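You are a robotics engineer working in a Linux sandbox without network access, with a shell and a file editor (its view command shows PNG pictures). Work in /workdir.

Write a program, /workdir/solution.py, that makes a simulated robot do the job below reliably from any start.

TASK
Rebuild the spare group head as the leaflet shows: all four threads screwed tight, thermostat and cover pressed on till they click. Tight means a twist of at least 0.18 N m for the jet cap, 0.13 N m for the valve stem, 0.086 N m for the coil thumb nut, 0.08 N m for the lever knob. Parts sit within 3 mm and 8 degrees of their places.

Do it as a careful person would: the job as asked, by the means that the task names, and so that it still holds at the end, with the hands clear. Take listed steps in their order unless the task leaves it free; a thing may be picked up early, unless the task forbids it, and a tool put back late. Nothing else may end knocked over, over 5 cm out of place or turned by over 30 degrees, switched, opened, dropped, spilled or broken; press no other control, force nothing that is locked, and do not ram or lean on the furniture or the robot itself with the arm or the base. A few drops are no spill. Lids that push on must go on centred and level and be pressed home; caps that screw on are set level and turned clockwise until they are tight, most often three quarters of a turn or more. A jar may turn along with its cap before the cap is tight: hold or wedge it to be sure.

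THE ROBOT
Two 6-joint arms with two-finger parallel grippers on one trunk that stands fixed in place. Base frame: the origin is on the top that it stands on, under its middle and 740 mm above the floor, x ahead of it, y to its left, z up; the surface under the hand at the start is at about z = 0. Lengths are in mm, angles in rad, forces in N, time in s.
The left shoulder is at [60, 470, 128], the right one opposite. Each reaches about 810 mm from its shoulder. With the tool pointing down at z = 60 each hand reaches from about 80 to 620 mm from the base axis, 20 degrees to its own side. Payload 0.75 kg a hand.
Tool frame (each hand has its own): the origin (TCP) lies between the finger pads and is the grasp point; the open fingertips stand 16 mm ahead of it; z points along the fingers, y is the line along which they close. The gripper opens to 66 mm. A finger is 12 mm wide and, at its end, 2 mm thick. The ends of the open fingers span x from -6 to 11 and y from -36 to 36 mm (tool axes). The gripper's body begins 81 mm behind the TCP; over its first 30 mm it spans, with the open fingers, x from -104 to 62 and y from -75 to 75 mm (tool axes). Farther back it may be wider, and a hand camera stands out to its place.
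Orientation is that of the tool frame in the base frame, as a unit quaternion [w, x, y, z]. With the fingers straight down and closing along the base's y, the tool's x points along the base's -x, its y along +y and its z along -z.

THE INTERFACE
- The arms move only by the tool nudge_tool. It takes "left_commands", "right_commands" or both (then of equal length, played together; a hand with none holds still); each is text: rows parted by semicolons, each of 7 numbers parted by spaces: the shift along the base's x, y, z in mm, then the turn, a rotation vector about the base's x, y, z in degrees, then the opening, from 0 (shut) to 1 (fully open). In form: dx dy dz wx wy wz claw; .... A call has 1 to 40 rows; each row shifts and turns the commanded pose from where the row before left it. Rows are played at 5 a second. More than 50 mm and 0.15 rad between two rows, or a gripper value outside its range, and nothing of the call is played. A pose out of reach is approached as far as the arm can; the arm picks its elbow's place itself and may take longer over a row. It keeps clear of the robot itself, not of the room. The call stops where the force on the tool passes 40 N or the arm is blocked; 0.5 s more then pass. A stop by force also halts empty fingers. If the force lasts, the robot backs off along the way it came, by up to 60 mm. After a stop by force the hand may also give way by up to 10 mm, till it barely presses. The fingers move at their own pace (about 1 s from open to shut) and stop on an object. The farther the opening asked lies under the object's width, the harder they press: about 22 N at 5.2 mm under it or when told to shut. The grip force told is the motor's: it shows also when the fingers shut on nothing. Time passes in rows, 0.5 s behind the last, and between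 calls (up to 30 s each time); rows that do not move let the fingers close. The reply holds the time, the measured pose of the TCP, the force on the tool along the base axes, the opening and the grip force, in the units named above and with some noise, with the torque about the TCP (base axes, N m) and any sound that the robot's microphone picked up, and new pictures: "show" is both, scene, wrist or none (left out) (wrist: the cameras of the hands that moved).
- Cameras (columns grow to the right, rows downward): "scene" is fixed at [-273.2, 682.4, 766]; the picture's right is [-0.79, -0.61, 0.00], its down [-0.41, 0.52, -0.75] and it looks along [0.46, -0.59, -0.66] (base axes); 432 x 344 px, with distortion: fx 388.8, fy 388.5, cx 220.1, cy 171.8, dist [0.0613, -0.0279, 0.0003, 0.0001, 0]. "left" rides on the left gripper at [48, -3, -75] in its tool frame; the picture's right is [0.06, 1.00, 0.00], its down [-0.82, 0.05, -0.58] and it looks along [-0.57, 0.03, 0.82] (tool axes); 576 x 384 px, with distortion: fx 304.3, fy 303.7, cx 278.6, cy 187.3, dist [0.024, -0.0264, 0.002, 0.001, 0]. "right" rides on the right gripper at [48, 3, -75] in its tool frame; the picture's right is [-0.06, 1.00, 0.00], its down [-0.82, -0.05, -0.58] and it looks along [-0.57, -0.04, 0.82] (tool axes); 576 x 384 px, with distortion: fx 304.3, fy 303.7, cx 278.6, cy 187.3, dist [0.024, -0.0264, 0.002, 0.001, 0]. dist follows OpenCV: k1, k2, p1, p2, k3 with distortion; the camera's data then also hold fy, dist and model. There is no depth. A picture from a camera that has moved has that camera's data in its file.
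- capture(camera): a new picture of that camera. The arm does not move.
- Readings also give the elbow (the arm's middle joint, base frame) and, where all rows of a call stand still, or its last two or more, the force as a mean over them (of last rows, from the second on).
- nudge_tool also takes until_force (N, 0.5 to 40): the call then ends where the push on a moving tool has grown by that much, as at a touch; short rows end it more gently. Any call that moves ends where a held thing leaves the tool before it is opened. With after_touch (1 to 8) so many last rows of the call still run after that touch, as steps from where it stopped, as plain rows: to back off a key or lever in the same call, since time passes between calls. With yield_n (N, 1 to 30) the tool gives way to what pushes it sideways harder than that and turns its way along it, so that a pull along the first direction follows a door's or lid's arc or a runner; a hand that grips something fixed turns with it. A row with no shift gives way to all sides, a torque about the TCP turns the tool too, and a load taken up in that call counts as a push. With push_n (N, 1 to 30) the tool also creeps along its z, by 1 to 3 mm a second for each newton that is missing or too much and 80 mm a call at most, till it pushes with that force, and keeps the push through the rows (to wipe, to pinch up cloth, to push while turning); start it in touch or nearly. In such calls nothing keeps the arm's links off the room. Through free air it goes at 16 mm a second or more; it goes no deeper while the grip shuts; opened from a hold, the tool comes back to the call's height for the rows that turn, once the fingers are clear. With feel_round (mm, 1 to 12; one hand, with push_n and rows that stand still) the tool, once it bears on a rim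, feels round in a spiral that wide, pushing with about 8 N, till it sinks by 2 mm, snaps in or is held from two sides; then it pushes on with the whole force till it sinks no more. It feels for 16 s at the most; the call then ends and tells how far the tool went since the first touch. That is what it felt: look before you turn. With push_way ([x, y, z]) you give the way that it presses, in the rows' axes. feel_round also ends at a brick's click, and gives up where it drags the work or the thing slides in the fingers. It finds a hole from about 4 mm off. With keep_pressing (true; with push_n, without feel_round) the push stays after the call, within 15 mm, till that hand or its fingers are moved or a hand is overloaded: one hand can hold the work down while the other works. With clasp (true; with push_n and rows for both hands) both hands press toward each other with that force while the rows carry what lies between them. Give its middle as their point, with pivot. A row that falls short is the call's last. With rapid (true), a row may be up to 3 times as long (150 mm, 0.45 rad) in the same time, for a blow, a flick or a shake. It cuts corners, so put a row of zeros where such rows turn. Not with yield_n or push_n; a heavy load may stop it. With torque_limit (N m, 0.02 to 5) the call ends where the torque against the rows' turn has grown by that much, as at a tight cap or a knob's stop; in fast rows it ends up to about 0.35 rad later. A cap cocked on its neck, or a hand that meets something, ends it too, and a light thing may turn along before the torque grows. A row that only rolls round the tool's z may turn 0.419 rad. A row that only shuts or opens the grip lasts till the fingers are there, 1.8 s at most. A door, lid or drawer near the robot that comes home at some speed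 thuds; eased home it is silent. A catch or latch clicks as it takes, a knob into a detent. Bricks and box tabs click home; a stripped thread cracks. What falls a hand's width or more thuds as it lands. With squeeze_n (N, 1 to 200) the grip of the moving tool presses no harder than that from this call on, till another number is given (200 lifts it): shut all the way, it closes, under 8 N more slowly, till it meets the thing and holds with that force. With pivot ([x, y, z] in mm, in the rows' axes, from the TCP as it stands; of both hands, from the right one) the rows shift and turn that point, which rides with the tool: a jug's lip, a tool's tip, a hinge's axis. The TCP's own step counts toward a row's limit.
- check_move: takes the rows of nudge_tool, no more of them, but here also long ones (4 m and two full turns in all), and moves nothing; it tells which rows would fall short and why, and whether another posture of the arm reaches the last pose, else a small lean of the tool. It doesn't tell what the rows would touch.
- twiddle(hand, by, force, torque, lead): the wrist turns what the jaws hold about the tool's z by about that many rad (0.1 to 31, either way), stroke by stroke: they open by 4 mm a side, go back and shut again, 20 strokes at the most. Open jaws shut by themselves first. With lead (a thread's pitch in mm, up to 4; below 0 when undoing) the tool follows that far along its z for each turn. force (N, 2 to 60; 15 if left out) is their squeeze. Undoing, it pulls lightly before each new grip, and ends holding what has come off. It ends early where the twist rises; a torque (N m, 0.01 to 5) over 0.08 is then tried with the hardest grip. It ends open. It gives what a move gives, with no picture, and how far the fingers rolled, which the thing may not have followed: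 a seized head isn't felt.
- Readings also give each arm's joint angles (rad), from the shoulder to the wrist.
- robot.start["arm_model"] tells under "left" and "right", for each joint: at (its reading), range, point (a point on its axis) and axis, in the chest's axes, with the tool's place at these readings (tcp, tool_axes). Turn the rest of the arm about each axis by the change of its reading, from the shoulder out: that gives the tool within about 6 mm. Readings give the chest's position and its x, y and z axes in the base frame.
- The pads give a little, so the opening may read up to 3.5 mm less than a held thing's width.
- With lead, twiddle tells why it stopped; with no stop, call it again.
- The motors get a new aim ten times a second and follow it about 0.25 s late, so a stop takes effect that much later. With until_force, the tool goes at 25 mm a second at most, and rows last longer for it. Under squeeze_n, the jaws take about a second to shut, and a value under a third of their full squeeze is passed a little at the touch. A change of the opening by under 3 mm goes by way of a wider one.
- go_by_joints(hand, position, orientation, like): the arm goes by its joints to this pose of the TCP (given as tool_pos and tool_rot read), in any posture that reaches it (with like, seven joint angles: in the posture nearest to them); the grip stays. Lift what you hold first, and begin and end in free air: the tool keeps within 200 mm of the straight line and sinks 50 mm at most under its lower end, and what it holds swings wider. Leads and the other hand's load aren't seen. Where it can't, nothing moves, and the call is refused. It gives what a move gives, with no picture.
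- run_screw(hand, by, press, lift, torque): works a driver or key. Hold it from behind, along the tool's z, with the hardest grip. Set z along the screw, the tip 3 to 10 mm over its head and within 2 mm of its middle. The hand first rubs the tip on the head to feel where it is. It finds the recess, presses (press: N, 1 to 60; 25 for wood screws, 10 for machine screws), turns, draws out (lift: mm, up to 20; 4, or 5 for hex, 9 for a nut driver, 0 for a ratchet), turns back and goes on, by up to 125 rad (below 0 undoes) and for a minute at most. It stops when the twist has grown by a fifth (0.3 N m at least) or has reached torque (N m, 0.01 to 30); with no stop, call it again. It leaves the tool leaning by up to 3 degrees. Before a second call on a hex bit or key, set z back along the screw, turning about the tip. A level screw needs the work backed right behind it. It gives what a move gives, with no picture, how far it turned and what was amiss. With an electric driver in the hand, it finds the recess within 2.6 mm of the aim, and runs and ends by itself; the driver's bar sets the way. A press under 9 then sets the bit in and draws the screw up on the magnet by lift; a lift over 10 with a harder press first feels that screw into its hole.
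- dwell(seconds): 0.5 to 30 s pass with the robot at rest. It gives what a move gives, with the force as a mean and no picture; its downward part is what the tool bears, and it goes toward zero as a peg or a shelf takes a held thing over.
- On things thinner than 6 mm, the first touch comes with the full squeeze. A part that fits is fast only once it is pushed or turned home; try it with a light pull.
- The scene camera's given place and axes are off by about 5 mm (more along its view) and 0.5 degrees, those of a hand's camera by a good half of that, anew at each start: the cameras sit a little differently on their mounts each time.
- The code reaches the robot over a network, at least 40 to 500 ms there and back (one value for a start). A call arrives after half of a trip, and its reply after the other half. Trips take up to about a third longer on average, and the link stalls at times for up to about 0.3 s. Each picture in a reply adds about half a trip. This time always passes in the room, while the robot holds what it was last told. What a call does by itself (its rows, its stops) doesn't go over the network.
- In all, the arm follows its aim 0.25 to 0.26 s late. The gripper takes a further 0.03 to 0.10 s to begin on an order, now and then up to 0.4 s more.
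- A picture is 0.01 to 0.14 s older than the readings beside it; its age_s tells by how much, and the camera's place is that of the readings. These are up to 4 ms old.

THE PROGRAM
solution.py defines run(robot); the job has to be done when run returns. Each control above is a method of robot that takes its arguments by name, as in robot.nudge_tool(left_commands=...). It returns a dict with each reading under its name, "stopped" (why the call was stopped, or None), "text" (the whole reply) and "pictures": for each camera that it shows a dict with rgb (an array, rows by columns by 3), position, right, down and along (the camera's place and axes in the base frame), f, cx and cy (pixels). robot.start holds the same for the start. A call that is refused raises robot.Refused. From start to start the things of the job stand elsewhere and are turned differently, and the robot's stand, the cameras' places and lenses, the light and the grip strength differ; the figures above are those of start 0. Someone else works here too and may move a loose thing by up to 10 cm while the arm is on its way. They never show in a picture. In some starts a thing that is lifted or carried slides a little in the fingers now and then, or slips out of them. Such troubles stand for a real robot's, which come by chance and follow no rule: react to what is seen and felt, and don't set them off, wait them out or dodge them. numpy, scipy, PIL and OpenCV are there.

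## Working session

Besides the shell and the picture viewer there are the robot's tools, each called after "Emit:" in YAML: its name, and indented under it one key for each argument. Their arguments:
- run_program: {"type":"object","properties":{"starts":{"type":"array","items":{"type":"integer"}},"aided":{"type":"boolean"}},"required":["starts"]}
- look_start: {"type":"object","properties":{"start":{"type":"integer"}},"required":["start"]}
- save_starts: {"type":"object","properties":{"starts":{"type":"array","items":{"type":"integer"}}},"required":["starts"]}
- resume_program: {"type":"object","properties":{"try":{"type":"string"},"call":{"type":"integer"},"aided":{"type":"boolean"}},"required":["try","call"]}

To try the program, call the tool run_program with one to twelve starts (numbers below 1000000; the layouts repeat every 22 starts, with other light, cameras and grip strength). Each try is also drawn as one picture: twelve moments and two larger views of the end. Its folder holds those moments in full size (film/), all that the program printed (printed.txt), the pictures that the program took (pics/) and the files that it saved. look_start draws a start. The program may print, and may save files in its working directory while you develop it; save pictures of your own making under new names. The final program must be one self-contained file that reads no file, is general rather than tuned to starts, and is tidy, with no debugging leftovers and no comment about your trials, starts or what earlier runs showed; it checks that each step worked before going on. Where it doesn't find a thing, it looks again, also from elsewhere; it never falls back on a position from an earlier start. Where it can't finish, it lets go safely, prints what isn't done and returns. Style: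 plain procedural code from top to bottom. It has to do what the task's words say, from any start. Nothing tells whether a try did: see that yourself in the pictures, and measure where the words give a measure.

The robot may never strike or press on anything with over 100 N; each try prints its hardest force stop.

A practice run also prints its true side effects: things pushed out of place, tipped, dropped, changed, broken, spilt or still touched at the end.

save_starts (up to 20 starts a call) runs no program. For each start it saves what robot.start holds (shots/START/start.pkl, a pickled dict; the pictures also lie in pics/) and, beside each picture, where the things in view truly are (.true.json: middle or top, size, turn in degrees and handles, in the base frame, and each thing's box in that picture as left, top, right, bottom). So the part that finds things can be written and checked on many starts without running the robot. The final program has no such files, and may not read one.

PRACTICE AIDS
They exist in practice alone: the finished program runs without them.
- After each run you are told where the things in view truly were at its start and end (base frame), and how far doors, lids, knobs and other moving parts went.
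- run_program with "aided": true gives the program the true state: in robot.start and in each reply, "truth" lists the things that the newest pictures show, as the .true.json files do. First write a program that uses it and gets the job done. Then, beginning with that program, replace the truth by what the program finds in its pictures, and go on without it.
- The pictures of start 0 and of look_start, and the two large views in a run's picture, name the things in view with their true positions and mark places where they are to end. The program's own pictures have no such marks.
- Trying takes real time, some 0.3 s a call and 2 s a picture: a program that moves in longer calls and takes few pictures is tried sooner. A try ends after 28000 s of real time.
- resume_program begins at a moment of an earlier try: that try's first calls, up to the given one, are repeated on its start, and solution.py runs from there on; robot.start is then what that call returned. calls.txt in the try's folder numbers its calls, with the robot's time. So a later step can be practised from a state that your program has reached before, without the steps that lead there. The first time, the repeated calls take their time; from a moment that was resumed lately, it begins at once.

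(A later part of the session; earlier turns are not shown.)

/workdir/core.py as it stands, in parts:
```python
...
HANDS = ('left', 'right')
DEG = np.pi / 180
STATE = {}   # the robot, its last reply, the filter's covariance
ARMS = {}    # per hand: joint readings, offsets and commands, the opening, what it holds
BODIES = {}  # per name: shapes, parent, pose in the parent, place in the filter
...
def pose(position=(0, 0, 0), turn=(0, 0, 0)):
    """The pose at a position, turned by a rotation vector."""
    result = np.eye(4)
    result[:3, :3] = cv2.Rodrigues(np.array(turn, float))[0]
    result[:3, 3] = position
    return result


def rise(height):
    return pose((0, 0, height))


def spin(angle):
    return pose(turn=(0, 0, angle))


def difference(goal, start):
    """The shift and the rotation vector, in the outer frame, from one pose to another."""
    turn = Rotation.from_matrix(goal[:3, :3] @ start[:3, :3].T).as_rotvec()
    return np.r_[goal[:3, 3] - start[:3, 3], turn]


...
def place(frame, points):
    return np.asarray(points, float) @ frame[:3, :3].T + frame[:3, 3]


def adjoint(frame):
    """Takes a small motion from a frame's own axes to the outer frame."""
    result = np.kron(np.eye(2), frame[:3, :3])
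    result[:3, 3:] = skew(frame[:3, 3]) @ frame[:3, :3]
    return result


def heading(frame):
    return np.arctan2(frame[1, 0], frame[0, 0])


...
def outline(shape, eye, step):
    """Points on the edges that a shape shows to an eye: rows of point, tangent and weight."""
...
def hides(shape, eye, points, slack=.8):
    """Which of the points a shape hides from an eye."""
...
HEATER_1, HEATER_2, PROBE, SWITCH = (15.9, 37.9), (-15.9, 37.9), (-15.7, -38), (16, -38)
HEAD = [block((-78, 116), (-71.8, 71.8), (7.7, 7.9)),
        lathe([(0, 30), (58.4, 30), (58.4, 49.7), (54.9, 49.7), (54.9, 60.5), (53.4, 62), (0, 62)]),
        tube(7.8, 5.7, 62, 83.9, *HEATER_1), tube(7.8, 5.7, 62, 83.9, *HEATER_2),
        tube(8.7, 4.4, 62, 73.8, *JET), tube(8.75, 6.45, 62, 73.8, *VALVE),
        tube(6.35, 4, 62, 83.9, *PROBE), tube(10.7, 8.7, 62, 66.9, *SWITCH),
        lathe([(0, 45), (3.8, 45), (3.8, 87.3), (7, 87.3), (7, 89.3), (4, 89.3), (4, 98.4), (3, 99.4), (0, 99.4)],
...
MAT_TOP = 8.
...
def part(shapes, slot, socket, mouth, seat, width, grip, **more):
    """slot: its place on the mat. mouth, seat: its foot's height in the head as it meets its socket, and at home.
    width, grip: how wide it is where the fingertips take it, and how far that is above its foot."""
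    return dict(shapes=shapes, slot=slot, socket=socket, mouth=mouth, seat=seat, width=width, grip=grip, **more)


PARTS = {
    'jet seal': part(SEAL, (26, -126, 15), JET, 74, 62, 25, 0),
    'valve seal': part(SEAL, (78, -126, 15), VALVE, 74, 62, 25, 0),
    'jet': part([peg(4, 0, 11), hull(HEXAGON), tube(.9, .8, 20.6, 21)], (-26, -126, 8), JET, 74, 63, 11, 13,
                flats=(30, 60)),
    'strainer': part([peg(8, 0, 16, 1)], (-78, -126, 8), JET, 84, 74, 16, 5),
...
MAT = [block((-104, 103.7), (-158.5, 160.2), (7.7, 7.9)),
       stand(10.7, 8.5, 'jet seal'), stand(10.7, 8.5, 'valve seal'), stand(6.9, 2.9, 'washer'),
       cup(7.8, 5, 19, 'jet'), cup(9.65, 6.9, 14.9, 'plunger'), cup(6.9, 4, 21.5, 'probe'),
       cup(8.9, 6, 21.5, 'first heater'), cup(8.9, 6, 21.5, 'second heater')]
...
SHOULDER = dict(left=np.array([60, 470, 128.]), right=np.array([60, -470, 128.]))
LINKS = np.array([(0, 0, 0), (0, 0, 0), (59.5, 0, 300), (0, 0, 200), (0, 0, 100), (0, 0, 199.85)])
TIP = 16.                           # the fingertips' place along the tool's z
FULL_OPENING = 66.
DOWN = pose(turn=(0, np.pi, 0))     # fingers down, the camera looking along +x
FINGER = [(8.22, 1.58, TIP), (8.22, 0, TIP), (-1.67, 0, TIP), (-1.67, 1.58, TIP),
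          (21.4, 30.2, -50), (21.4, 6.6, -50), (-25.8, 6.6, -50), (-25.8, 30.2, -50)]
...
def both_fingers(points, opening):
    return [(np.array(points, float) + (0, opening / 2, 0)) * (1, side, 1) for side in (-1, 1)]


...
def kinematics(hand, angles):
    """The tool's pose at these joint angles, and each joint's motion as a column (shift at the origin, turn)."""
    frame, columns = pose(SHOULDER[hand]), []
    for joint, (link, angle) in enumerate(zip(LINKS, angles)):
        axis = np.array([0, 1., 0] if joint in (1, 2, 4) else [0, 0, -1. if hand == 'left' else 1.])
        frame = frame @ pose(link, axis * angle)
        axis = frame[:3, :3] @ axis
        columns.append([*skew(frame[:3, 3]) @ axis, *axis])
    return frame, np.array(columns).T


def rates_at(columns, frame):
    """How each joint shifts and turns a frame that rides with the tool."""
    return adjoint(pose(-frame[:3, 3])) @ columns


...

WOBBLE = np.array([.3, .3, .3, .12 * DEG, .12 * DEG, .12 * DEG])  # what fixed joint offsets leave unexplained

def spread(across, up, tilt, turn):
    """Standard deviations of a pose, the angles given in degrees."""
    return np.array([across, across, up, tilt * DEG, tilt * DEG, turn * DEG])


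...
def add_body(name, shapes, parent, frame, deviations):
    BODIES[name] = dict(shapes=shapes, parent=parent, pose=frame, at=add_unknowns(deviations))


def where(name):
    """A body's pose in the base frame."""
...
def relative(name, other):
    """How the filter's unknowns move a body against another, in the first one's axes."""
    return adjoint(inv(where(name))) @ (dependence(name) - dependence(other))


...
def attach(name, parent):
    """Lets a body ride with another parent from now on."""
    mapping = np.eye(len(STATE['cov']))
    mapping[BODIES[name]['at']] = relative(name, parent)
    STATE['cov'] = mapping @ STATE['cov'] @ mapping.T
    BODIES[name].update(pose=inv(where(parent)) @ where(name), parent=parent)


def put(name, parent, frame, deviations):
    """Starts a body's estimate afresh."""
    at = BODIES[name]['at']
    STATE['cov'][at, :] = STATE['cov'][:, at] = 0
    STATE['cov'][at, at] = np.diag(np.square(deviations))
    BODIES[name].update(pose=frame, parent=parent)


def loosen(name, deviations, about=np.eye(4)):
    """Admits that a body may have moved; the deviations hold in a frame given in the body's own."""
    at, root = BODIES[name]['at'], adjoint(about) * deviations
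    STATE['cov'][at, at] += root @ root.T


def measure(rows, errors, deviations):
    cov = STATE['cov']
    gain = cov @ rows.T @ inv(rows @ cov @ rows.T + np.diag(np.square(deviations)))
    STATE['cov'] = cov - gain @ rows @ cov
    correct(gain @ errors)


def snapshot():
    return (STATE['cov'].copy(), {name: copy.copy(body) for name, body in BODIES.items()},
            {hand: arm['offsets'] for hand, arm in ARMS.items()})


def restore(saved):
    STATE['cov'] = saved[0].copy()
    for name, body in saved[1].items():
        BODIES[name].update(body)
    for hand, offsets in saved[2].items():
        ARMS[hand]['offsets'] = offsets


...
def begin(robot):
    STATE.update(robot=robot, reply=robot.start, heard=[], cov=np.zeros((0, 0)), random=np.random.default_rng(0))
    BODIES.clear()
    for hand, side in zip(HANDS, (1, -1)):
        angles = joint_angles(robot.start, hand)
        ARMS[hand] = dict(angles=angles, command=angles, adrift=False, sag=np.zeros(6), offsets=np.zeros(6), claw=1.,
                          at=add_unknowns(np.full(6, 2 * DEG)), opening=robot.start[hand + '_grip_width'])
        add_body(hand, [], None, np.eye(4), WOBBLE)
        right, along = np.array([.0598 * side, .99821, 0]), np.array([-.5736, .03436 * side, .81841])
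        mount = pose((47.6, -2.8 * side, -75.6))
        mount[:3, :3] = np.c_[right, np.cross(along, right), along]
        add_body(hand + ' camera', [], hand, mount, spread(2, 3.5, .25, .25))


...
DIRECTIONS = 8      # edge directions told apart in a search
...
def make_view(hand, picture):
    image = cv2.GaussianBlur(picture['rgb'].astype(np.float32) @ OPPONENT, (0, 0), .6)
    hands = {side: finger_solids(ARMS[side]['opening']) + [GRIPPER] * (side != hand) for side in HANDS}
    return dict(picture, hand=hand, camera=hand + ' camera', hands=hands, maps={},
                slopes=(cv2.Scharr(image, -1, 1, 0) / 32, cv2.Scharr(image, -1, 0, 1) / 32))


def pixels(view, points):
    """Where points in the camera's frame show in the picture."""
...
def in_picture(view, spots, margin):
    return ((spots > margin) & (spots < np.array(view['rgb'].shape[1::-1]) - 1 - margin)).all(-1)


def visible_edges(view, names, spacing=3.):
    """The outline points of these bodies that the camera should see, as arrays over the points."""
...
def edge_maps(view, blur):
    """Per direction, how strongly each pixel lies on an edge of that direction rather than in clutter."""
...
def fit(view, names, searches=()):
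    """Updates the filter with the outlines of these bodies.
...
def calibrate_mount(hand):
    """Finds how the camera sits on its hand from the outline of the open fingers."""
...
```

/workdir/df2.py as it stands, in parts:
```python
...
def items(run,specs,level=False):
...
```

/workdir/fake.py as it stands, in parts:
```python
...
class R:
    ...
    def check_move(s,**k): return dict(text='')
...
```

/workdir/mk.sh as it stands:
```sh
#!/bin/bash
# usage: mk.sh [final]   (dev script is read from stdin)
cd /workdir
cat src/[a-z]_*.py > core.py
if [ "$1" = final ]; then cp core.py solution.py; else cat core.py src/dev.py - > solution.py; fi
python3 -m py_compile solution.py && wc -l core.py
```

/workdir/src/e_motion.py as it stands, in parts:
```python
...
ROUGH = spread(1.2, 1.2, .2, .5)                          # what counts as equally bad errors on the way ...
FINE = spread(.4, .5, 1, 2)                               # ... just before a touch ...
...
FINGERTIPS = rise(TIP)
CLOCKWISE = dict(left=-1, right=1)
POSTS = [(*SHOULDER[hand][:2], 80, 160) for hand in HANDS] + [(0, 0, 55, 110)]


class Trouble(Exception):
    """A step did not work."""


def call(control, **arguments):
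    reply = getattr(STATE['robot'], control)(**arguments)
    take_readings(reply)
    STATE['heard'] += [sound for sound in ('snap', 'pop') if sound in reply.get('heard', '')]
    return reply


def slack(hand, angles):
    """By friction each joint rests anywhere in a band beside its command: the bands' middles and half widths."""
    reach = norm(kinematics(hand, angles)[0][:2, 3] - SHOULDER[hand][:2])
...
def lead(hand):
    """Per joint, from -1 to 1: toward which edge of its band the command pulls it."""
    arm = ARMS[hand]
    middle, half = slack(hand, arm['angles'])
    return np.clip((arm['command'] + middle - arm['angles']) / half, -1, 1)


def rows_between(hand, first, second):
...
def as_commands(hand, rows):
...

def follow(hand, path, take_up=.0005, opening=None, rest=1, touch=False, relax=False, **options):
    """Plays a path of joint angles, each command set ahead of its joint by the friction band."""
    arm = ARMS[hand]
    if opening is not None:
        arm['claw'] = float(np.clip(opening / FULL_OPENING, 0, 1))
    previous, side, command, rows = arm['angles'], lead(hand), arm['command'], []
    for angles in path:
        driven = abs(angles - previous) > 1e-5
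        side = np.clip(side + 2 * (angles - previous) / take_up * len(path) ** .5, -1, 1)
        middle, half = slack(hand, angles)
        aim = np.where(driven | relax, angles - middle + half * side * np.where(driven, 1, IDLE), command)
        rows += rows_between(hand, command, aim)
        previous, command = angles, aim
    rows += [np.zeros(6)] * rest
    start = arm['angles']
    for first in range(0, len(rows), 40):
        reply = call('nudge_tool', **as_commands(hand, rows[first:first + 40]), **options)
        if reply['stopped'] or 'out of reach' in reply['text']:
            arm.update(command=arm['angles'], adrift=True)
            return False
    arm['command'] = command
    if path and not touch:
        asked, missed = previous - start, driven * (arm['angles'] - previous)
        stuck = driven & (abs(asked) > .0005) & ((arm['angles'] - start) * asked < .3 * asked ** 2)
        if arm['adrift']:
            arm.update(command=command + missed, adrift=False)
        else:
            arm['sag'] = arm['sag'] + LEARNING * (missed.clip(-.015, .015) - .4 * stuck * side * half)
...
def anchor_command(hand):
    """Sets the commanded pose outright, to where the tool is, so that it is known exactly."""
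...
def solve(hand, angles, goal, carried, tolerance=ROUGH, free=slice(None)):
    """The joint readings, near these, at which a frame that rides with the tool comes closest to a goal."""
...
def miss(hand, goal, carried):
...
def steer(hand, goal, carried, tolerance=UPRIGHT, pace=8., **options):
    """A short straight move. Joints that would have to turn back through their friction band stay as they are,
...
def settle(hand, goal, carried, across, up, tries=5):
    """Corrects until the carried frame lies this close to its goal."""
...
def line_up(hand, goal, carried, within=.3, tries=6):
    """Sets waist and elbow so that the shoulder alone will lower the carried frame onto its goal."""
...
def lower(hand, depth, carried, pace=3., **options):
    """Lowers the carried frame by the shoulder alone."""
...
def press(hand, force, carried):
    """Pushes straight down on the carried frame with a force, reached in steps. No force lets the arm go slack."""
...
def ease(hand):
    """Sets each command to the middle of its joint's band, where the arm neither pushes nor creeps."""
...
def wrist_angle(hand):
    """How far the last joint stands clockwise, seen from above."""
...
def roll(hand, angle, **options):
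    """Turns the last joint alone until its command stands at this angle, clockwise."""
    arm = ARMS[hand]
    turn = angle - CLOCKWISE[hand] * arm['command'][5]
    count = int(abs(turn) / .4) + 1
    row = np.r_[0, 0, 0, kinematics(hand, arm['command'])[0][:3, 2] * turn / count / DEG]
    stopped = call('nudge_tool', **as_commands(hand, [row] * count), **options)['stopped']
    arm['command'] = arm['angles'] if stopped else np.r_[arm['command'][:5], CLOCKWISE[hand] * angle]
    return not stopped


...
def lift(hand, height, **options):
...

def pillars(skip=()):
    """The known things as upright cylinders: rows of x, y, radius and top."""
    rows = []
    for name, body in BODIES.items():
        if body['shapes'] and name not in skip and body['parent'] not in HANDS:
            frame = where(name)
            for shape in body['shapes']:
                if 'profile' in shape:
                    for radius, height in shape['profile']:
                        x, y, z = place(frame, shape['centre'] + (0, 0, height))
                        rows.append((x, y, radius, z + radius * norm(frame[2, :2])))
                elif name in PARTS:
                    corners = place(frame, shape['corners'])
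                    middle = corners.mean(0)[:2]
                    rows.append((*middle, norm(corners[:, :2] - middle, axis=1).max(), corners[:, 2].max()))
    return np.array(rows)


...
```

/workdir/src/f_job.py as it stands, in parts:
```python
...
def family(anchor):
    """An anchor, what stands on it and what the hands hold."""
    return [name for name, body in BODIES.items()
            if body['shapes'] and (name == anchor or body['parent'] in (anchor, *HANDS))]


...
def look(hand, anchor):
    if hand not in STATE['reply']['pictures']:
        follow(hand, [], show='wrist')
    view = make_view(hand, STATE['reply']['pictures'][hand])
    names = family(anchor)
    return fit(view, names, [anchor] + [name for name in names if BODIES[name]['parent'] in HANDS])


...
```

View /workdir/v/a.png

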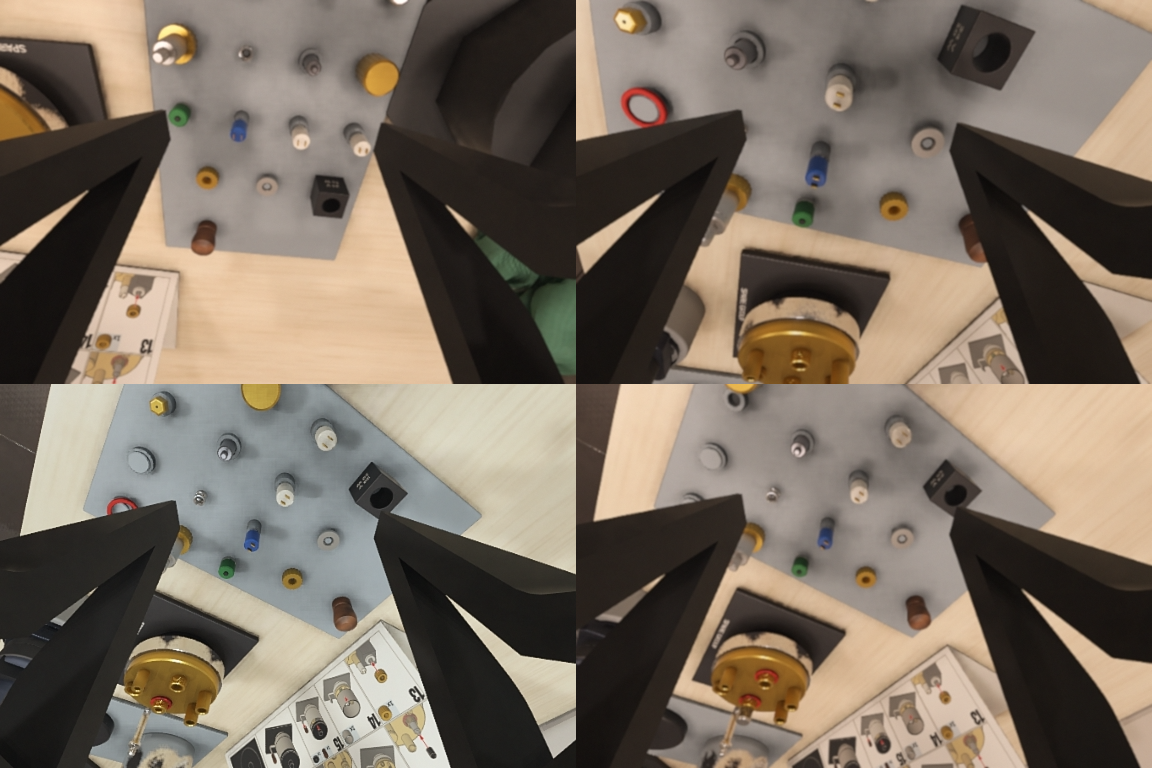

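```bash
cd /workdir; cp -r src src_017; python3 - <<'E'
p='src/b_things.py'; s=open(p).read()
s=s.replace('''def rates_at(columns, frame):''','''def posture(hand, tool):
    """The joint angles for a tool pose, with the elbow up and the wrist bent down."""
    x, y, z = place(tool, -LINKS[5]) - SHOULDER[hand]
    upper, fore, kink = norm(LINKS[2]), LINKS[3, 2] + LINKS[4, 2], np.arctan2(LINKS[2, 0], LINKS[2, 2])
    bend = np.arccos(np.clip((x * x + y * y + z * z - upper ** 2 - fore ** 2) / (2 * upper * fore), -1, 1))
    waist = np.arctan2(y, x)
    shoulder = np.arctan2(np.hypot(x, y), z) - np.arctan2(fore * np.sin(bend), upper + fore * np.cos(bend)) - kink
    wrist = (inv(spin(waist) @ pose(turn=(0, shoulder + bend + kink, 0))) @ tool)[:3, :3]
    twist, pitch, turn = np.arctan2(wrist[1, 2], wrist[0, 2]), np.arccos(wrist[2, 2]), np.arctan2(wrist[2, 1], -wrist[2, 0])
    return np.array([waist, shoulder, bend + kink, twist, pitch, turn]) * np.where(PITCHING, 1, CLOCKWISE[hand])


def rates_at(columns, frame):''')
s=s.replace('''    for joint, (link, angle) in enumerate(zip(LINKS, angles)):
        axis = np.array([0, 1., 0] if joint in (1, 2, 4) else [0, 0, -1. if hand == 'left' else 1.])
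''','''    for link, angle, pitching in zip(LINKS, angles, PITCHING):
        axis = np.array([0, 1., 0] if pitching else [0, 0, CLOCKWISE[hand]])
''')
s=s.replace('''TIP = 16.  ''','''PITCHING = np.array([0, 1, 1, 0, 1, 0], bool)
CLOCKWISE = dict(left=-1., right=1.)  # the sense of the other joints, about the tool's z
TIP = 16.  ''')
open(p,'w').write(s)

p='src/e_motion.py'; s=open(p).read()
s=s.replace("CLOCKWISE = dict(left=-1, right=1)\n","")
s=s.replace('''POSTS = [(*SHOULDER[hand][:2], 80, 160) for hand in HANDS] + [(0, 0, 55, 110)]
''','''COMFORT = np.array([(-2.6, -.75, 1.1, -1.2, .7, -2.5), (2.6, 1.1, 2.75, 1.2, 1.95, 2.5)])
STRETCHED = .55                                           # an elbow straighter than this is hard to steer
# Kept clear of, as upright cylinders (x, y, radius, top): the robot's own feet and the stretch where the leaflet leans.
KEEP_OUT = [(*SHOULDER[hand][:2], 80, 160) for hand in HANDS] + [(0, 0, 55, 110)] + [
    (x, y, 45, top) for x, top in ((380, 110), (450, 260)) for y in range(-240, 241, 60)]
''')
s=s.replace('''def follow(hand, path,''','''def resting_command(hand):
    """The command in the middle of each joint's band. A stop leaves the command about there."""
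    angles = ARMS[hand]['angles']
    return angles - slack(hand, angles)[0]


def follow(hand, path,''')
s=s.replace('''    if opening is not None:
        arm['claw']''','''    if any(angles[2] < min(STRETCHED, arm['angles'][2]) for angles in path):
        raise Trouble(f'the {hand} arm does not reach that far')
    if opening is not None:
        arm['claw']''')
s=s.replace("arm.update(command=arm['angles'], adrift=True)\n            return False","arm.update(command=resting_command(hand), adrift=True)\n            return False")
s=s.replace('''    arm = ARMS[hand]
    aim = arm['angles'] - slack(hand, arm['angles'])[0]
    stopped = call('nudge_tool', **as_commands(hand, rows_between(hand, arm['command'], aim)))['stopped']
    arm['command'] = arm['angles'] if stopped else aim
''','''    aim = resting_command(hand)
    call('nudge_tool', **as_commands(hand, rows_between(hand, ARMS[hand]['command'], aim)))
    ARMS[hand]['command'] = aim
''')
s=s.replace("arm['command'] = arm['angles'] if stopped else np.r_","arm['command'] = resting_command(hand) if stopped else np.r_")
a=s.index('def pillars(')
s=s[:a]+'''def pillars(names):
    """These things as upright cylinders: rows of x, y, radius and top."""
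    rows = []
    for name in names:
        frame = where(name)
        for shape in BODIES[name]['shapes']:
            if 'profile' in shape:
                for radius, height in shape['profile']:
                    x, y, z = place(frame, shape['centre'] + (0, 0, height))
                    rows.append((x, y, radius, z + radius * norm(frame[2, :2])))
            elif name in PARTS:
                corners = place(frame, shape['corners'])
                middle = corners.mean(0)[:2]
                rows.append((*middle, norm(corners[:, :2] - middle, axis=1).max(), corners[:, 2].max()))
    return np.reshape(rows, (-1, 4))


def obstacles(but=None):
    return np.r_[pillars(name for name, body in BODIES.items() if name != but and body['parent'] not in HANDS),
                 KEEP_OUT]


def travel(hand, goal, carried=FINGERTIPS, berth=75., **options):
    """A long move: up over what stands between, across and down. The carried frame is the lowest thing moved."""
    arm, start, things = ARMS[hand], where(hand) @ carried, obstacles()[:-len(KEEP_OUT)]
    line = np.linspace(start[:2, 3], goal[:2, 3], 30)
    near = norm(line[:, None] - things[:, :2], axis=2).min(0) - things[:, 2] < berth
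    height = max(start[2, 3], goal[2, 3], things[near, 3].max(initial=0) + 22)
    corners = [start, rise(height - start[2, 3]) @ start, rise(height - goal[2, 3]) @ goal, goal]
    path = [arm['angles']]
    for first, second in zip(corners, corners[1:]):
        origin, step = path[-1], difference(second, first)
        swing = posture(hand, second @ inv(BODIES[hand]['pose'] @ carried)) - arm['offsets'] - origin
        size = max(norm(step[:3]) / 32, norm(step[3:]) / .11, abs(swing).max() / .16)
        if size > .1:
            for share in np.linspace(0, 1, int(size) + 3)[1:]:
                share = (share + np.sin(np.pi / 2 * share) ** 2) / 2
                frame = kinematics(hand, origin + share * swing + arm['offsets'])[0] @ BODIES[hand]['pose'] @ carried
                frame[:3, 3] = first[:3, 3] + share * step[:3]
                path.append(solve(hand, origin + share * swing, frame, carried))
    if not follow(hand, path[1:], take_up=.015, rest=2, **options) and (
            STATE['reply']['stopped'] or norm(miss(hand, goal, carried)[:3]) > 15):
        raise Trouble(STATE['reply']['stopped'] or f'the {hand} hand did not get there')


def strain(hand, tool):
    """How far a tool pose takes the joints out of their comfortable ranges."""
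    angles = posture(hand, tool) - ARMS[hand]['offsets']
    return norm((angles - angles.clip(*COMFORT)) / .06) ** 2 + 4 * (1 - np.cos(angles[5]))


def reachable(hand, tools):
    """Whether the arm can take the tool to each of these poses in turn."""
    path = [ARMS[hand]['command']]
    for tool in tools:
        angles = posture(hand, tool) - ARMS[hand]['offsets']
        if angles[2] < STRETCHED + .1:
            return False
        path += list(np.linspace(path[-1], angles, int(abs(angles - path[-1]).max() / .8) + 2)[1:])
    poses = [kinematics(hand, angles)[0] for angles in path]
    rows = [difference(second, first) / (1, 1, 1, DEG, DEG, DEG) for first, second in zip(poses, poses[1:])]
    return 'fall short' not in STATE['robot'].check_move(**as_commands(hand, rows))['text']


def fingers(hand, opening, **options):
    return follow(hand, [], opening=opening, **options)


def crowding(tool, opening, things, floor=0.):
    """How hard the hand would crowd the things, and the surface under it, at this tool pose."""
    rungs = np.linspace(FINGER[:4], FINGER[4:], 12).reshape(4 * 12, 3)
    knuckle = list(itertools.product(np.linspace(-30, 26, 6), np.linspace(5, 50, 5), [-39]))
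    body = list(itertools.product(np.linspace(-104, 62, 12), np.linspace(-75, 75, 10), [-78]))
    points = place(tool, np.vstack([*both_fingers(rungs, opening), *both_fingers(knuckle, opening), body]))
    gap = np.maximum(norm(points[:, None, :2] - things[:, :2], axis=2) - things[:, 2], points[:, 2:] - things[:, 3])
    return ((8 - gap.min(0)).clip(0) ** 2).sum() + 10 * max(0, floor + .5 - points[:, 2].min()) ** 2


'''
open(p,'w').write(s)
E
cat > src/f_find.py <<'E'
# ---------------------------------------------------------------- looking and finding

SEEN = .33          # an outline that is found this well is taken to be there
IN_FINGERS = np.array([1.5, .1, 2.5, 1 * DEG, 4 * DEG, 1 * DEG])  # how a part may slide, in the tool's axes
NUDGED = spread(2.5, 1, 2, 3)


def family(anchor):
    """An anchor, what stands on it and what the hands hold."""
    return [name for name, body in BODIES.items()
            if body['shapes'] and (name == anchor or body['parent'] in (anchor, *HANDS))]


def anchor_of(name):
    return BODIES[name]['parent'] or name


def tilt(frame):
    return np.arccos(np.clip(frame[2, 2], -1, 1))


def unsettle(name, deviations):
    """Admits that a part may have moved: in the tool's axes if it is held, else in those of the base."""
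    held = BODIES[name]['parent'] in HANDS
    axes = where(BODIES[name]['parent']) @ rise(TIP - 3) if held else pose(where(name)[:3, 3])
    loosen(name, deviations, inv(where(name)) @ axes)


def take_view(hand):
    if hand not in STATE['reply']['pictures']:
        follow(hand, [], show='wrist')
    return make_view(hand, STATE['reply']['pictures'][hand])


def look(hand, anchor, name=None, doubt=None):
    """Fits an anchor and its family to a new picture, and tells how well the named one of them shows.
    If that one shows clearly better when it is allowed to have moved by the doubt, it has moved."""
    view, names, before = take_view(hand), family(anchor), snapshot()
    found = fit(view, names, [anchor] + [other for other in names if BODIES[other]['parent'] in HANDS])
    if anchor not in PARTS and found[anchor][0] < SEEN and found[anchor][1] > 100:
        restore(before)
        STATE['strayed'].add(anchor)
        raise Trouble(f'the {anchor} is not where it was')
    quality = found[name or anchor][0]
    if doubt is not None:
        before = snapshot()
        unsettle(name, doubt)
        other = fit(view, [name], [name])[name][0]
        if other > max(quality + .1, SEEN):
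            return other
        restore(before)
    return quality


def outward(hand, point):
    """The bearing of a point from a shoulder."""
    return np.arctan2(*(point[:2] - SHOULDER[hand][:2])[::-1])


def lookouts(hand, target, distance):
    """Takes the open hand, fingers down, to one side of a point after another, its camera aimed at that point."""
    for bearing in outward(hand, target) + np.array([-45, 45, 0, 110, -110]) * DEG:
        tool = spin(bearing) @ DOWN
        camera = tool @ BODIES[hand + ' camera']['pose']
        sight = camera[:3, :3] @ (0, -.2, .98)
        tool[:3, 3] = target - distance * sight - camera[:3, 3]
        while crowding(rise(-12) @ tool, FULL_OPENING, obstacles()):
            tool[:3, 3] -= 15 * sight
        if strain(hand, tool) < 15 and reachable(hand, [rise(30) @ tool, tool]):
            travel(hand, tool @ FINGERTIPS, opening=FULL_OPENING, show='wrist')
            yield


def locate(hand, name, deviations, distances):
    """Finds a big thing whose place is only roughly known. It has to show well from each of these distances."""
    unsettle(name, deviations)
    for distance in distances:
        for _ in lookouts(hand, place(where(name), (0, 0, 30)), distance):
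            before, names = snapshot(), family(name)
            if fit(take_view(hand), names, [name])[name][0] > .42:
                break
            restore(before)
        else:
            return False
    STATE['strayed'].discard(name)
    return True


def resting_poses(name):
    """The ways in which a part can stand or lie on a level surface, its middle over the origin."""
    spec = PARTS[name]
    poses = [spin(turn) for turn in np.arange(0, spec.get('flats', (0, 1))[1], 15) * DEG]
    if 10 < top_of(name) and spec.get('hand') is None:
        radius = max(shape['profile'][:, 0].max() if 'profile' in shape else shape['corners'][:, 0].max()
                     for shape in spec['shapes'])
        poses += [spin(turn) @ pose((-top_of(name) / 2, 0, radius), (0, np.pi / 2, 0))
                  for turn in np.arange(0, 360, 20) * DEG]
    return poses


def floor_under(spots):
    """The height of the known surface under each of these points."""
    heights = np.zeros(len(spots))
    for name in ('mat', 'head'):
        inside = place(inv(where(name)), spots)[:, :2]
        corners = BODIES[name]['shapes'][0]['corners'][:, :2]
        heights[((inside > corners.min(0)) & (inside < corners.max(0))).all(1)] = MAT_TOP
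    heights[norm(inside, axis=1) < 54] = DISC_TOP
    return heights


def unexplained_edges(view):
    """The edge maps of a picture without what the known things account for."""
    names = [name for name, body in BODIES.items() if body['shapes']]
    seen, free = visible_edges(view, names, 2), np.ones(view['rgb'].shape[:2], np.uint8)
    spots = np.rint(seen['spots']).astype(np.int32)
    free[spots[:, 1], spots[:, 0]] = 0
    for index in np.unique(seen['body']):
        if names[index] in PARTS:
            cv2.fillConvexPoly(free, cv2.convexHull(spots[seen['body'] == index]), 0)
    edge_maps(view, 0)
    masked = view['maps'][0] * cv2.erode(free, np.ones((4, 4), np.uint8))
    return np.array([cv2.GaussianBlur(layer, (0, 0), 1.5) for layer in masked])


def match(view, shapes, frame, shifts):
    """How well an outline lies on unexplained edges when it is moved from a pose by each of these shifts."""
    eye = place(inv(frame), view['eye'][:3, 3])
    rows = np.vstack([outline(shape, eye, 1.5 + shapes[0].get('profile', np.ones(1)).max() / 15) for shape in shapes])
    for shape in shapes:
        rows = rows[~hides(shape, eye, rows[:, :3])]
    rows, to_camera = rows[::len(rows) // 90 + 1], inv(view['eye'])
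    points, tips = (place(to_camera @ frame, rows[:, :3] + step * rows[:, 3:6]) for step in (0, .1))
    along = pixels(view, tips) - pixels(view, points)
    layer = np.rint(np.arctan2(along[:, 0], -along[:, 1]) * DIRECTIONS / np.pi).astype(int) % DIRECTIONS
    spots = pixels(view, (points + (shifts @ to_camera[:3, :3].T)[:, None]).astype(np.float32))
    inside = in_picture(view, spots, 0)
    spots = np.where(inside[..., None], spots + .5, 0).astype(int)
    return (view['unexplained'][layer, spots[..., 1], spots[..., 0]] * inside) @ rows[:, 6] / rows[:, 6].sum()


def candidates(name, views, centre, radius, step):
    """The resting poses round a point at which the views together most suggest a part."""
    cells = np.array(list(itertools.product(np.arange(-20, 20, step), np.arange(-20, 20, step), [0])))
    found = []
    for tile in itertools.product(np.arange(-160, 161, 40), np.arange(-160, 161, 40), [0]):
        if norm(tile) > radius:
            continue
        spots = cells + tile + (*centre[:2], 0)
        spots[:, 2] = MAT_TOP if PARTS[name]['slot'] is None else floor_under(spots)
        for rest in resting_poses(name):
            middle = spots.mean(0)
            score = sum(match(view, PARTS[name]['shapes'], pose(middle) @ rest, spots - middle) for view in views)
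            found.append((score.max(), pose(spots[score.argmax()]) @ rest))
    best = []
    for _, frame in sorted(found, key=lambda item: -item[0])[:60]:
        if all(norm(difference(frame, other) / spread(7, 7, 25, 25)) > 1 for other in best):
            best.append(frame)
    return best[:6]


def refine(name, views, frame, deviations):
    """Fits a part to several views, beginning at this pose. Tells how well it shows in all of them."""
    BODIES[name]['shapes'] = PARTS[name]['shapes']
    put(name, None, frame, np.full(6, 1e-4))
    unsettle(name, deviations)
    arm, found = ARMS[views[0]['hand']], []
    angles = arm['angles']
    for view in views + views:
        arm['angles'] = view['angles']
        found.append(fit(view, [name], [name])[name])
    arm['angles'] = angles
    quality, amount = np.transpose(found[len(views):])
    return quality @ amount / (amount.sum() + 10)


def search_round(hand, name, centre, distance, radius):
    """Looks at a point from several sides and puts a part where it shows best. Tells how well that is."""
    spec, views = PARTS[name], []
    BODIES[name].update(shapes=[], parent=None)
    for _ in itertools.islice(lookouts(hand, centre, distance), 3):
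        view = take_view(hand)
        for anchor in ('mat', 'head'):
            before = snapshot()
            if fit(view, family(anchor), [anchor])[anchor][0] < SEEN:
                restore(before)
        views.append(dict(view, angles=ARMS[hand]['angles'], eye=where(view['camera']),
                          unexplained=unexplained_edges(view)))
    if not views:
        return 0
    leaning = 12 if top_of(name) < 10 else 3
    guesses = [(frame, spread(2, leaning / 5, leaning, 10))
               for frame in candidates(name, views, centre, radius, 2.5 if radius > 40 else 1.25)]
    guesses += [(home(name, spec.get('start', spec['seat'])), spread(1, 4, leaning, 2))]
    guesses += [(where('mat') @ pose(spec['slot']), spread(2, 2, leaning, 5))] if spec['slot'] else []
    before, results = snapshot(), []
    for frame, deviations in guesses:
        if norm(frame[:2, 3] - centre[:2]) < radius + 60:
            results.append((refine(name, views, frame, deviations), snapshot()))
            restore(before)
    quality, best = max(results, key=lambda result: result[0])
    restore(best)
    return quality


def find(name):
    """Looks for a part: first where it was last, then ever farther off. What is found is checked from near by."""
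    size, last = PARTS[name]['width'] + 2 * PARTS[name].get('rim', 0), where(name)[:3, 3]
    origin = BODIES[name].get('origin', where(name))[:3, 3]
    grid = sorted(itertools.product((40, 160, 280), range(-330, 451, 130), [0]), key=lambda spot: norm(spot - origin))
    for spot in np.array([last, origin, *grid], float):
        hand = 'left' if spot[1] > -100 else 'right'
        use(hand)
        spot[2] = floor_under(spot[None])[0]
        if search_round(hand, name, spot, 210 + size, 125) > SEEN - .08:
            middle = place(where(name), (0, 0, top_of(name) / 2))
            if search_round(hand, name, middle, 130 + size, 0) > SEEN + .05:
                return
    BODIES[name]['shapes'] = []
    raise Unfinished(f'the {name} is nowhere to be seen')


E
cat > src/g_job.py <<'E'
# ---------------------------------------------------------------- handling

PITCH = 1.25            # of all four threads
SWING = 2.75            # how far the wrist rolls to either side
WRIST_FRICTION = .08    # N m that the torque reading may hold beyond the true twist
CLEARINGS = [(-40, 120), (-40, 0), (40, 30), (-70, 90)]  # where on the mat a part may be laid down


def home(name, height):
    return where('head') @ pose((*PARTS[name]['socket'], height), (0, 0, BODIES[name].get('swing', 0)))


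def in_head(name):
    """Where a part's foot is, measured from its socket and in height from the table."""
    return (inv(home(name, 0)) @ where(name))[:3, 3]


def top_of(name):
    return max(shape['profile'][:, 1].max() if 'profile' in shape else shape['corners'][:, 2].max()
               for shape in PARTS[name]['shapes'])


def seated(name):
    """Whether a part sits upright in its place, or on the start of its thread."""
    spec, foot = PARTS[name], in_head(name)
    return (norm(foot[:2]) < 2.5 and -3 < foot[2] - spec['seat'] < spec.get('start', spec['seat']) - spec['seat'] + 2.5
            and tilt(where(name)) < 6 * DEG and (name in STATE['clicked'] or not spec.get('click')))


def grip_frame(name, turn, lean=0., ahead=0.):
    """The fingertips' frame in the part's own."""
    spec = PARTS[name]
    return (spin(turn) @ pose((0, spec.get('rim', 0), spec['grip'] + 3), (0, lean, 0)) @ DOWN @ pose((-ahead, 0, 3)))


def plan(hand, name, leans, ends, limit):
    """The grasp and the end pose that the arm reaches and that leave the hand most room. Earlier ends are liked."""
    spec, things, start = PARTS[name], obstacles(name), where(name)
    floor = floor_under(place(start, [(0, 0, top_of(name) / 2)]))[0]
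    if tilt(start) > 8 * DEG:
        turns = np.arctan2(start[2, 1], start[2, 0]) + np.array([0, np.pi])
    else:
        turns = np.arange(spec.get('flats', (0, 15))[0], 360, spec.get('flats', (0, 15))[1]) * DEG

    def burden(frame, room, floor=MAT_TOP):
        tool = frame @ inv(FINGERTIPS)
        return crowding(tool, spec['width'] + room, things, floor) + strain(hand, tool)

    grasps = [grip_frame(name, turn, lean * DEG, 0 if 'rim' in spec else 2) for turn in turns for lean in leans]
    grasps = sorted(((burden(start @ grasp, 10, floor) + 25 * tilt(grasp @ DOWN), grasp) for grasp in grasps),
                    key=lambda choice: choice[0])
    choices = []
    for cost, grasp in grasps[:40]:
        cost, index = min((cost + burden(end @ grasp, 6) + 8 * (index > 0), index) for index, end in enumerate(ends))
        choices.append((cost, grasp, ends[index]))
    for cost, grasp, end in sorted(choices, key=lambda choice: choice[0]):
        tools = [frame @ grasp @ inv(FINGERTIPS) for frame in (start, end)]
        inward = pose(-6 * spin(outward(hand, tools[0][:3, 3]))[:3, 0]) @ rise(-10)
        if cost < limit and reachable(hand, [offset @ tool for tool in tools for offset in (rise(45), inward, rise(45))]):
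            return grasp, end
    return None, None


def come_down(hand, name, grasp):
    """Brings the open fingers round a part, which has to show where it is expected."""
    width = PARTS[name]['width']
    above = pillars([name])[:, 3].max() - (where(name) @ grasp)[2, 3]
    travel(hand, rise(above + 22) @ where(name) @ grasp, berth=75 + 100 * tilt(where(name) @ grasp @ DOWN),
           opening=min(width + 30, FULL_OPENING), show='wrist')
    if look(hand, anchor_of(name), name, NUDGED) < SEEN - .1:
        raise Trouble(f'the {name} is not where it was')
    goal = where(name) @ grasp
    steer(hand, rise(above + 7) @ goal, FINGERTIPS, ROUGH, opening=width + 10)
    settle(hand, rise(above + 5) @ goal, FINGERTIPS, 2, 4)
    for attempt in range(4):
        if not steer(hand, rise(.3) @ goal, FINGERTIPS) and STATE['reply']['stopped']:
            break
        if miss(hand, goal, FINGERTIPS)[2] < -1.2:
            steer(hand, goal, FINGERTIPS, FINE)
        error = miss(hand, goal, FINGERTIPS)
        if norm(error[:2]) < 1.5 + .3 * attempt and -1.2 - .2 * attempt < error[2] < 2:
            return
        steer(hand, rise(9) @ goal, FINGERTIPS)
    raise Trouble(f'the fingers did not get round the {name}')


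def holds(hand, name):
    return -4 < ARMS[hand]['opening'] - PARTS[name]['width'] < 3 and ARMS[hand]['opening'] > .6


def pick(hand, name, grasp):
    anchor = anchor_of(name)
    come_down(hand, name, grasp)
    fingers(hand, 0, squeeze_n=200)
    if not holds(hand, name):
        raise Trouble(f'the fingers missed the {name}')
    BODIES[name]['origin'] = where(name)
    attach(name, hand)
    contact = grasp @ pose((0, 0, -3))
    loosen(name, np.array([.3, 1, .2, 1.5 * DEG, 1 * DEG, .5 * DEG]), contact)
    inside, rows = BODIES[name]['pose'] @ contact, adjoint(inv(contact)) @ relative(name, hand)
    measure(rows[[1, 3]], [-inside[1, 3], inside[1, 2]], [.15, .5 * DEG])
    loosen('head' if anchor == 'head' else 'mat', spread(.7, 0, 0, .2))
    lift(hand, 18, rest=0)


def watch(hand, name):
    """Looks at the head and at how the carried part sits in the fingers."""
    if ARMS[hand]['opening'] < .6:
        raise Trouble(f'the {name} slipped out of the fingers')
    return look(hand, 'head', name, IN_FINGERS * (1 if holds(hand, name) else np.array([2, 1, 5, 1, 2, 1])))


def enter(hand, name):
    """Lowers the held part past the rim of its socket."""
    mouth = PARTS[name]['mouth']
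    for attempt in range(5):
        steer(hand, home(name, mouth + 7), BODIES[name]['pose'], ROUGH, show='wrist')
        watch(hand, name)
        carried = BODIES[name]['pose']
        if abs(in_head(name)[2] - mouth - 6) > 3 or tilt(where(name)) > 2 * DEG:
            steer(hand, home(name, mouth + 5), carried, ROUGH)
        line_up(hand, home(name, mouth), carried)
        lower(hand, in_head(name)[2] - mouth + 5, carried, rest=2)
        if in_head(name)[2] > mouth - 2:
            press(hand, 4, carried)
        if in_head(name)[2] < mouth - 2:
            return
        watch(hand, name)
        lift(hand, 14)
    raise Trouble(f'the {name} does not enter its place')


def insert(hand, name):
    spec = PARTS[name]
    leaning = tilt(BODIES[name]['pose'] @ DOWN)
    travel(hand, home(name, max(spec['mouth'] + 20, spec.get('over', 0))), BODIES[name]['pose'],
           berth=spec.get('rim', 0) + 75 + 100 * leaning, show='wrist')
    if watch(hand, name) < SEEN - .05:
        raise Trouble(f'the {name} does not show in the fingers as it should')
    STATE['heard'] = []
    enter(hand, name)
    carried = BODIES[name]['pose']
    steer(hand, home(name, spec.get('start', spec['seat']) - 1.5), carried, pace=5, touch=True)
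    for force in (8, 12, 16, 20, 24):
        if spec.get('click') and leaning < 30 * DEG and STATE['heard'][-1:] != ['snap']:
            press(hand, force, carried)
    ease(hand)


def release(hand, name):
    """Leaves a part in its place and checks that it shows there."""
    spec = PARTS[name]
    fingers(hand, spec['width'] + 7)
    put(name, 'head', inv(where('head')) @ home(name, spec.get('start', spec['seat'])), spread(.4, 1, .7, 3))
    withdraw(hand, name)
    if STATE['heard'][-1:] == ['snap']:
        STATE['clicked'].add(name)


def withdraw(hand, name):
    lift(hand, top_of(name) - PARTS[name]['grip'] + 14, rest=0)
    fingers(hand, 60, show='wrist')
    loosen('head', spread(.3, 0, 0, .2))
    if look(hand, 'head', name, spread(1.5, 4, 6, 3)) < SEEN or not abs(in_head(name)[:2]).max() < 2.5:
        raise Trouble(f'the {name} does not show in its place')


def set_down(hand, name, frame):
    """Puts the held part down at a pose."""
    carried = BODIES[name]['pose']
    travel(hand, rise(20) @ frame, carried, berth=130)
    settle(hand, rise(15) @ frame, carried, 1, 4)
    steer(hand, rise(-1) @ frame, carried, pace=4, touch=True)
    ease(hand)
    fingers(hand, PARTS[name]['width'] + 10)
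    attach(name, None)
    BODIES[name]['origin'] = frame
    lift(hand, top_of(name) + 20)


def take_anew(hand, name, angle, squeeze):
    """Opens, winds the wrist back to an angle and grips the part again on its axis."""
    ease(hand)
    fingers(hand, PARTS[name]['width'] + 7)
    roll(hand, angle)
    turn = heading(where(hand) @ DOWN) - heading(where(name))
    settle(hand, where(name) @ grip_frame(name, turn), FINGERTIPS, 2.2, 2, tries=4)
    fingers(hand, 0, squeeze_n=squeeze)
    if not holds(hand, name):
        raise Trouble(f'the fingers lost the {name} on its thread')


def tighten(hand, name):
    """Turns in small steps with the hardest grip. Tells whether the twist rose above what is asked for."""
    take_anew(hand, name, -.8, 200)
    wanted, readings = PARTS[name]['tight'] + WRIST_FRICTION, [0]
    for angle in np.arange(-.77, .8, .03):
        roll(hand, angle)
        readings.append(twist(hand))
        if min(readings[-2:]) > wanted:
            return True
    return np.sort(readings)[-3] > wanted


def screw(hand, name):
    """Turns a part down its thread, stroke by stroke, and tightens it."""
    spec, body = PARTS[name], BODIES[name]
    use(hand)
    put(name, 'head', pose((*spec['socket'], body.setdefault('height', spec['start']))), spread(.3, 1, .5, 3))
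    come_down(hand, name, grip_frame(name, outward(hand, where(name)[:3, 3]) - heading(where(name))))
    for _ in range(int((spec['start'] - spec['seat']) / PITCH) + 6):
        put(name, 'head', pose((*spec['socket'], body['height'])), spread(.3, 1, .5, 3))
        take_anew(hand, name, -SWING, 16)
        lower(hand, PITCH, FINGERTIPS, rest=0)
        free = roll(hand, SWING, torque_limit=.1)
        body['height'] = max(spec['seat'], body['height'] - PITCH * (wrist_angle(hand) + SWING) / (2 * np.pi))
        if not free and tighten(hand, name):
            break
    else:
        raise Trouble(f'the {name} does not tighten')
    ease(hand)
    fingers(hand, spec['width'] + 7)
    put(name, 'head', pose((*spec['socket'], body['height'])), spread(.3, 1, .5, 3))
    withdraw(hand, name)
    anchor_command(hand)
    if body['height'] > spec['seat'] + PITCH:
        raise Unfinished(f'the {name} binds on its thread')


# ---------------------------------------------------------------- the job

def stand_by(hand):
    side = -CLOCKWISE[hand]
    travel(hand, pose((200, 290 * side, 190)) @ spin(-side * 55 * DEG) @ DOWN, opening=FULL_OPENING)


def use(hand):
    """Gives the room over the head to one hand."""
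    if STATE.get('working', hand) != hand:
        stand_by(STATE['working'])
    STATE['working'] = hand


def survey():
    """Finds the head and the parts. The first guesses only say where to look."""
    for hand in HANDS:
        calibrate_mount(hand)
    for hand in HANDS:
        anchor_command(hand)
    add_body('mat', MAT, None, pose((140, 265, 0), (0, 0, -np.pi / 2)), spread(1, .1, .03, 1))
    add_body('head', HEAD, None, pose((155, 30, 0), (0, 0, -np.pi / 2)), spread(1, .1, .03, 1))
    for name, spec in PARTS.items():
        if spec['slot']:
            add_body(name, spec['shapes'], 'mat', pose(spec['slot']), spread(.3, .05, .3, .5))
    for name, spot in (('jacket', (220, -250)), ('cover', (62, -235))):
        add_body(name, PARTS[name]['shapes'], None, pose((*spot, MAT_TOP), (0, 0, -np.pi / 2)), spread(1, .1, .03, .01))
    use('right')
    head_found = locate('right', 'head', spread(25, 0, 0, 15), (280, 210))
    for name in ('jacket', 'cover'):
        if not locate('right', name, spread(20, 0, 0, 0), (260,)):
            STATE['strayed'].add(name)
    use('left')
    if not locate('left', 'mat', spread(20, 0, 0, 6), (300, 220)):
        STATE['strayed'].add('mat')
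    if not locate('left', 'head', spread(0 if head_found else 40, 0, 0, 0 if head_found else 20), (280, 210)):
        STATE['strayed'].add('head')


def bring(name):
    """Takes a part to its place. One that lies awkwardly is only laid down where it can be taken better."""
    spec = PARTS[name]
    first = spec.get('hand', 'left')
    leans = (0, 12, 18, 24, -12, -22) if tilt(where(name)) < 45 * DEG else (35, 45, 55, -35, -45)
    BODIES[name]['swing'] = 0
    swings = np.arange(0, 360, spec.get('flats', (0, 30))[1] if name != 'coil' or leans[0] else 360) * DEG
    homes = [home(name, spec['seat']) @ spin(swing) for swing in swings]
    for hand in sorted(HANDS, key=lambda hand: hand != first):
        use(hand)
        grasp, end = plan(hand, name, leans, homes, 120 if leans[0] else np.inf)
        if grasp is not None:
            BODIES[name]['swing'] = heading(inv(where('head')) @ end)
            pick(hand, name, grasp)
            insert(hand, name)
            release(hand, name)
            return
        if leans[0]:
            lying = rest_like(name)
            spots = place(where('mat'), [(x, y, MAT_TOP) for x, y in CLEARINGS])
            ends = [pose(spot) @ spin(outward('left', spot) + 80 * DEG) @ lying for spot in spots]
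            grasp, end = plan(hand, name, (90, -90, 70, -70, 110, -110), ends, np.inf)
            if grasp is not None:
                pick(hand, name, grasp)
                set_down(hand, name, end)
                raise Trouble(f'the {name} had to be laid down first')
    raise Unfinished(f'the {name} is out of reach')


def rest_like(name):
    """The lying pose along x with the same side of the part up as now."""
    now = where(name)
    return resting_poses(name)[-18] @ spin(np.pi - np.arctan2(now[2, 1], now[2, 0]))


def let_go(name):
    """Frees the working hand: a part that it still holds is put back where it was taken."""
    hand = STATE['working']
    if BODIES[name]['parent'] == hand and ARMS[hand]['opening'] > .6 and ARMS[hand]['claw'] == 0:
        lift(hand, 25)
        set_down(hand, name, BODIES[name]['origin'])
    else:
        if BODIES[name]['parent'] == hand:
            put(name, None, BODIES[name]['origin'], np.full(6, 1e-4))
        fingers(hand, max(ARMS[hand]['opening'], PARTS[name]['width'] + 7))
        lift(hand, 40)
    anchor_command(hand)


def fit_part(name):
    """Works on a part until it is at home. After any trouble it is looked for afresh."""
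    for _ in range(10):
        try:
            for anchor in sorted(STATE['strayed'] & {'mat', 'head'}):
                use('left')
                if not locate('left', anchor, spread(45, 0, 0, 12), (340, 280, 210)):
                    raise Unfinished(f'the {anchor} is nowhere to be seen')
            if name in STATE['strayed']:
                find(name)
                STATE['strayed'].remove(name)
            if not seated(name):
                bring(name)
            if seated(name):
                attach(name, 'head')
                if 'tight' in PARTS[name]:
                    screw(PARTS[name].get('driver', 'left'), name)
                return
        except Trouble as trouble:
            print(f'{name}: {trouble}')
            STATE['strayed'].add(name)
            let_go(name)
    raise Unfinished(f'the {name} does not go into its place')


def run(robot):
    begin(robot)
    left = list(PARTS)
    try:
        survey()
        while left:
            fit_part(left[0])
            left.pop(0)
        print('The group head is rebuilt.')
    except (Trouble, Unfinished, robot.Refused) as reason:
        print(f'Stopped: {reason}. Not done: {", ".join(left)}.')
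    stand_by(STATE['working'])
E
rm src/f_job.py
python3 - <<'E'
p='/workdir/src/e_motion.py'; s=open(p).read()
s=s.replace('''    """A step did not work."""
''','''    """A step did not work; it can be tried again."""


class Unfinished(Exception):
    """The job cannot go on."""
''')
open(p,'w').write(s)
p='/workdir/src/c_filter.py'; s=open(p).read()
s=s.replace("heard=[], cov=np.zeros((0, 0)), random=np.random.default_rng(0))","heard=[], clicked=set(), strayed=set(),\n                 cov=np.zeros((0, 0)), random=np.random.default_rng(0))")
open(p,'w').write(s)
p='/workdir/src/b_things.py'; s=open(p).read()
s=s.replace("HEAD = [block","DISC_TOP = 62.\nHEAD = [block")
open(p,'w').write(s)
E
./mk.sh final; python3 - <<'E'
from core import *
r=np.random.default_rng(0)
for h in HANDS:
    for i in range(3):
        q=r.uniform(COMFORT[0],COMFORT[1]); print(abs(posture(h,kinematics(h,q)[0])-q).max())
E
```

```text
1483 core.py
2.220446049250313e-16
4.440892098500626e-16
4.440892098500626e-16
2.220446049250313e-16
4.440892098500626e-16
6.661338147750939e-16
```

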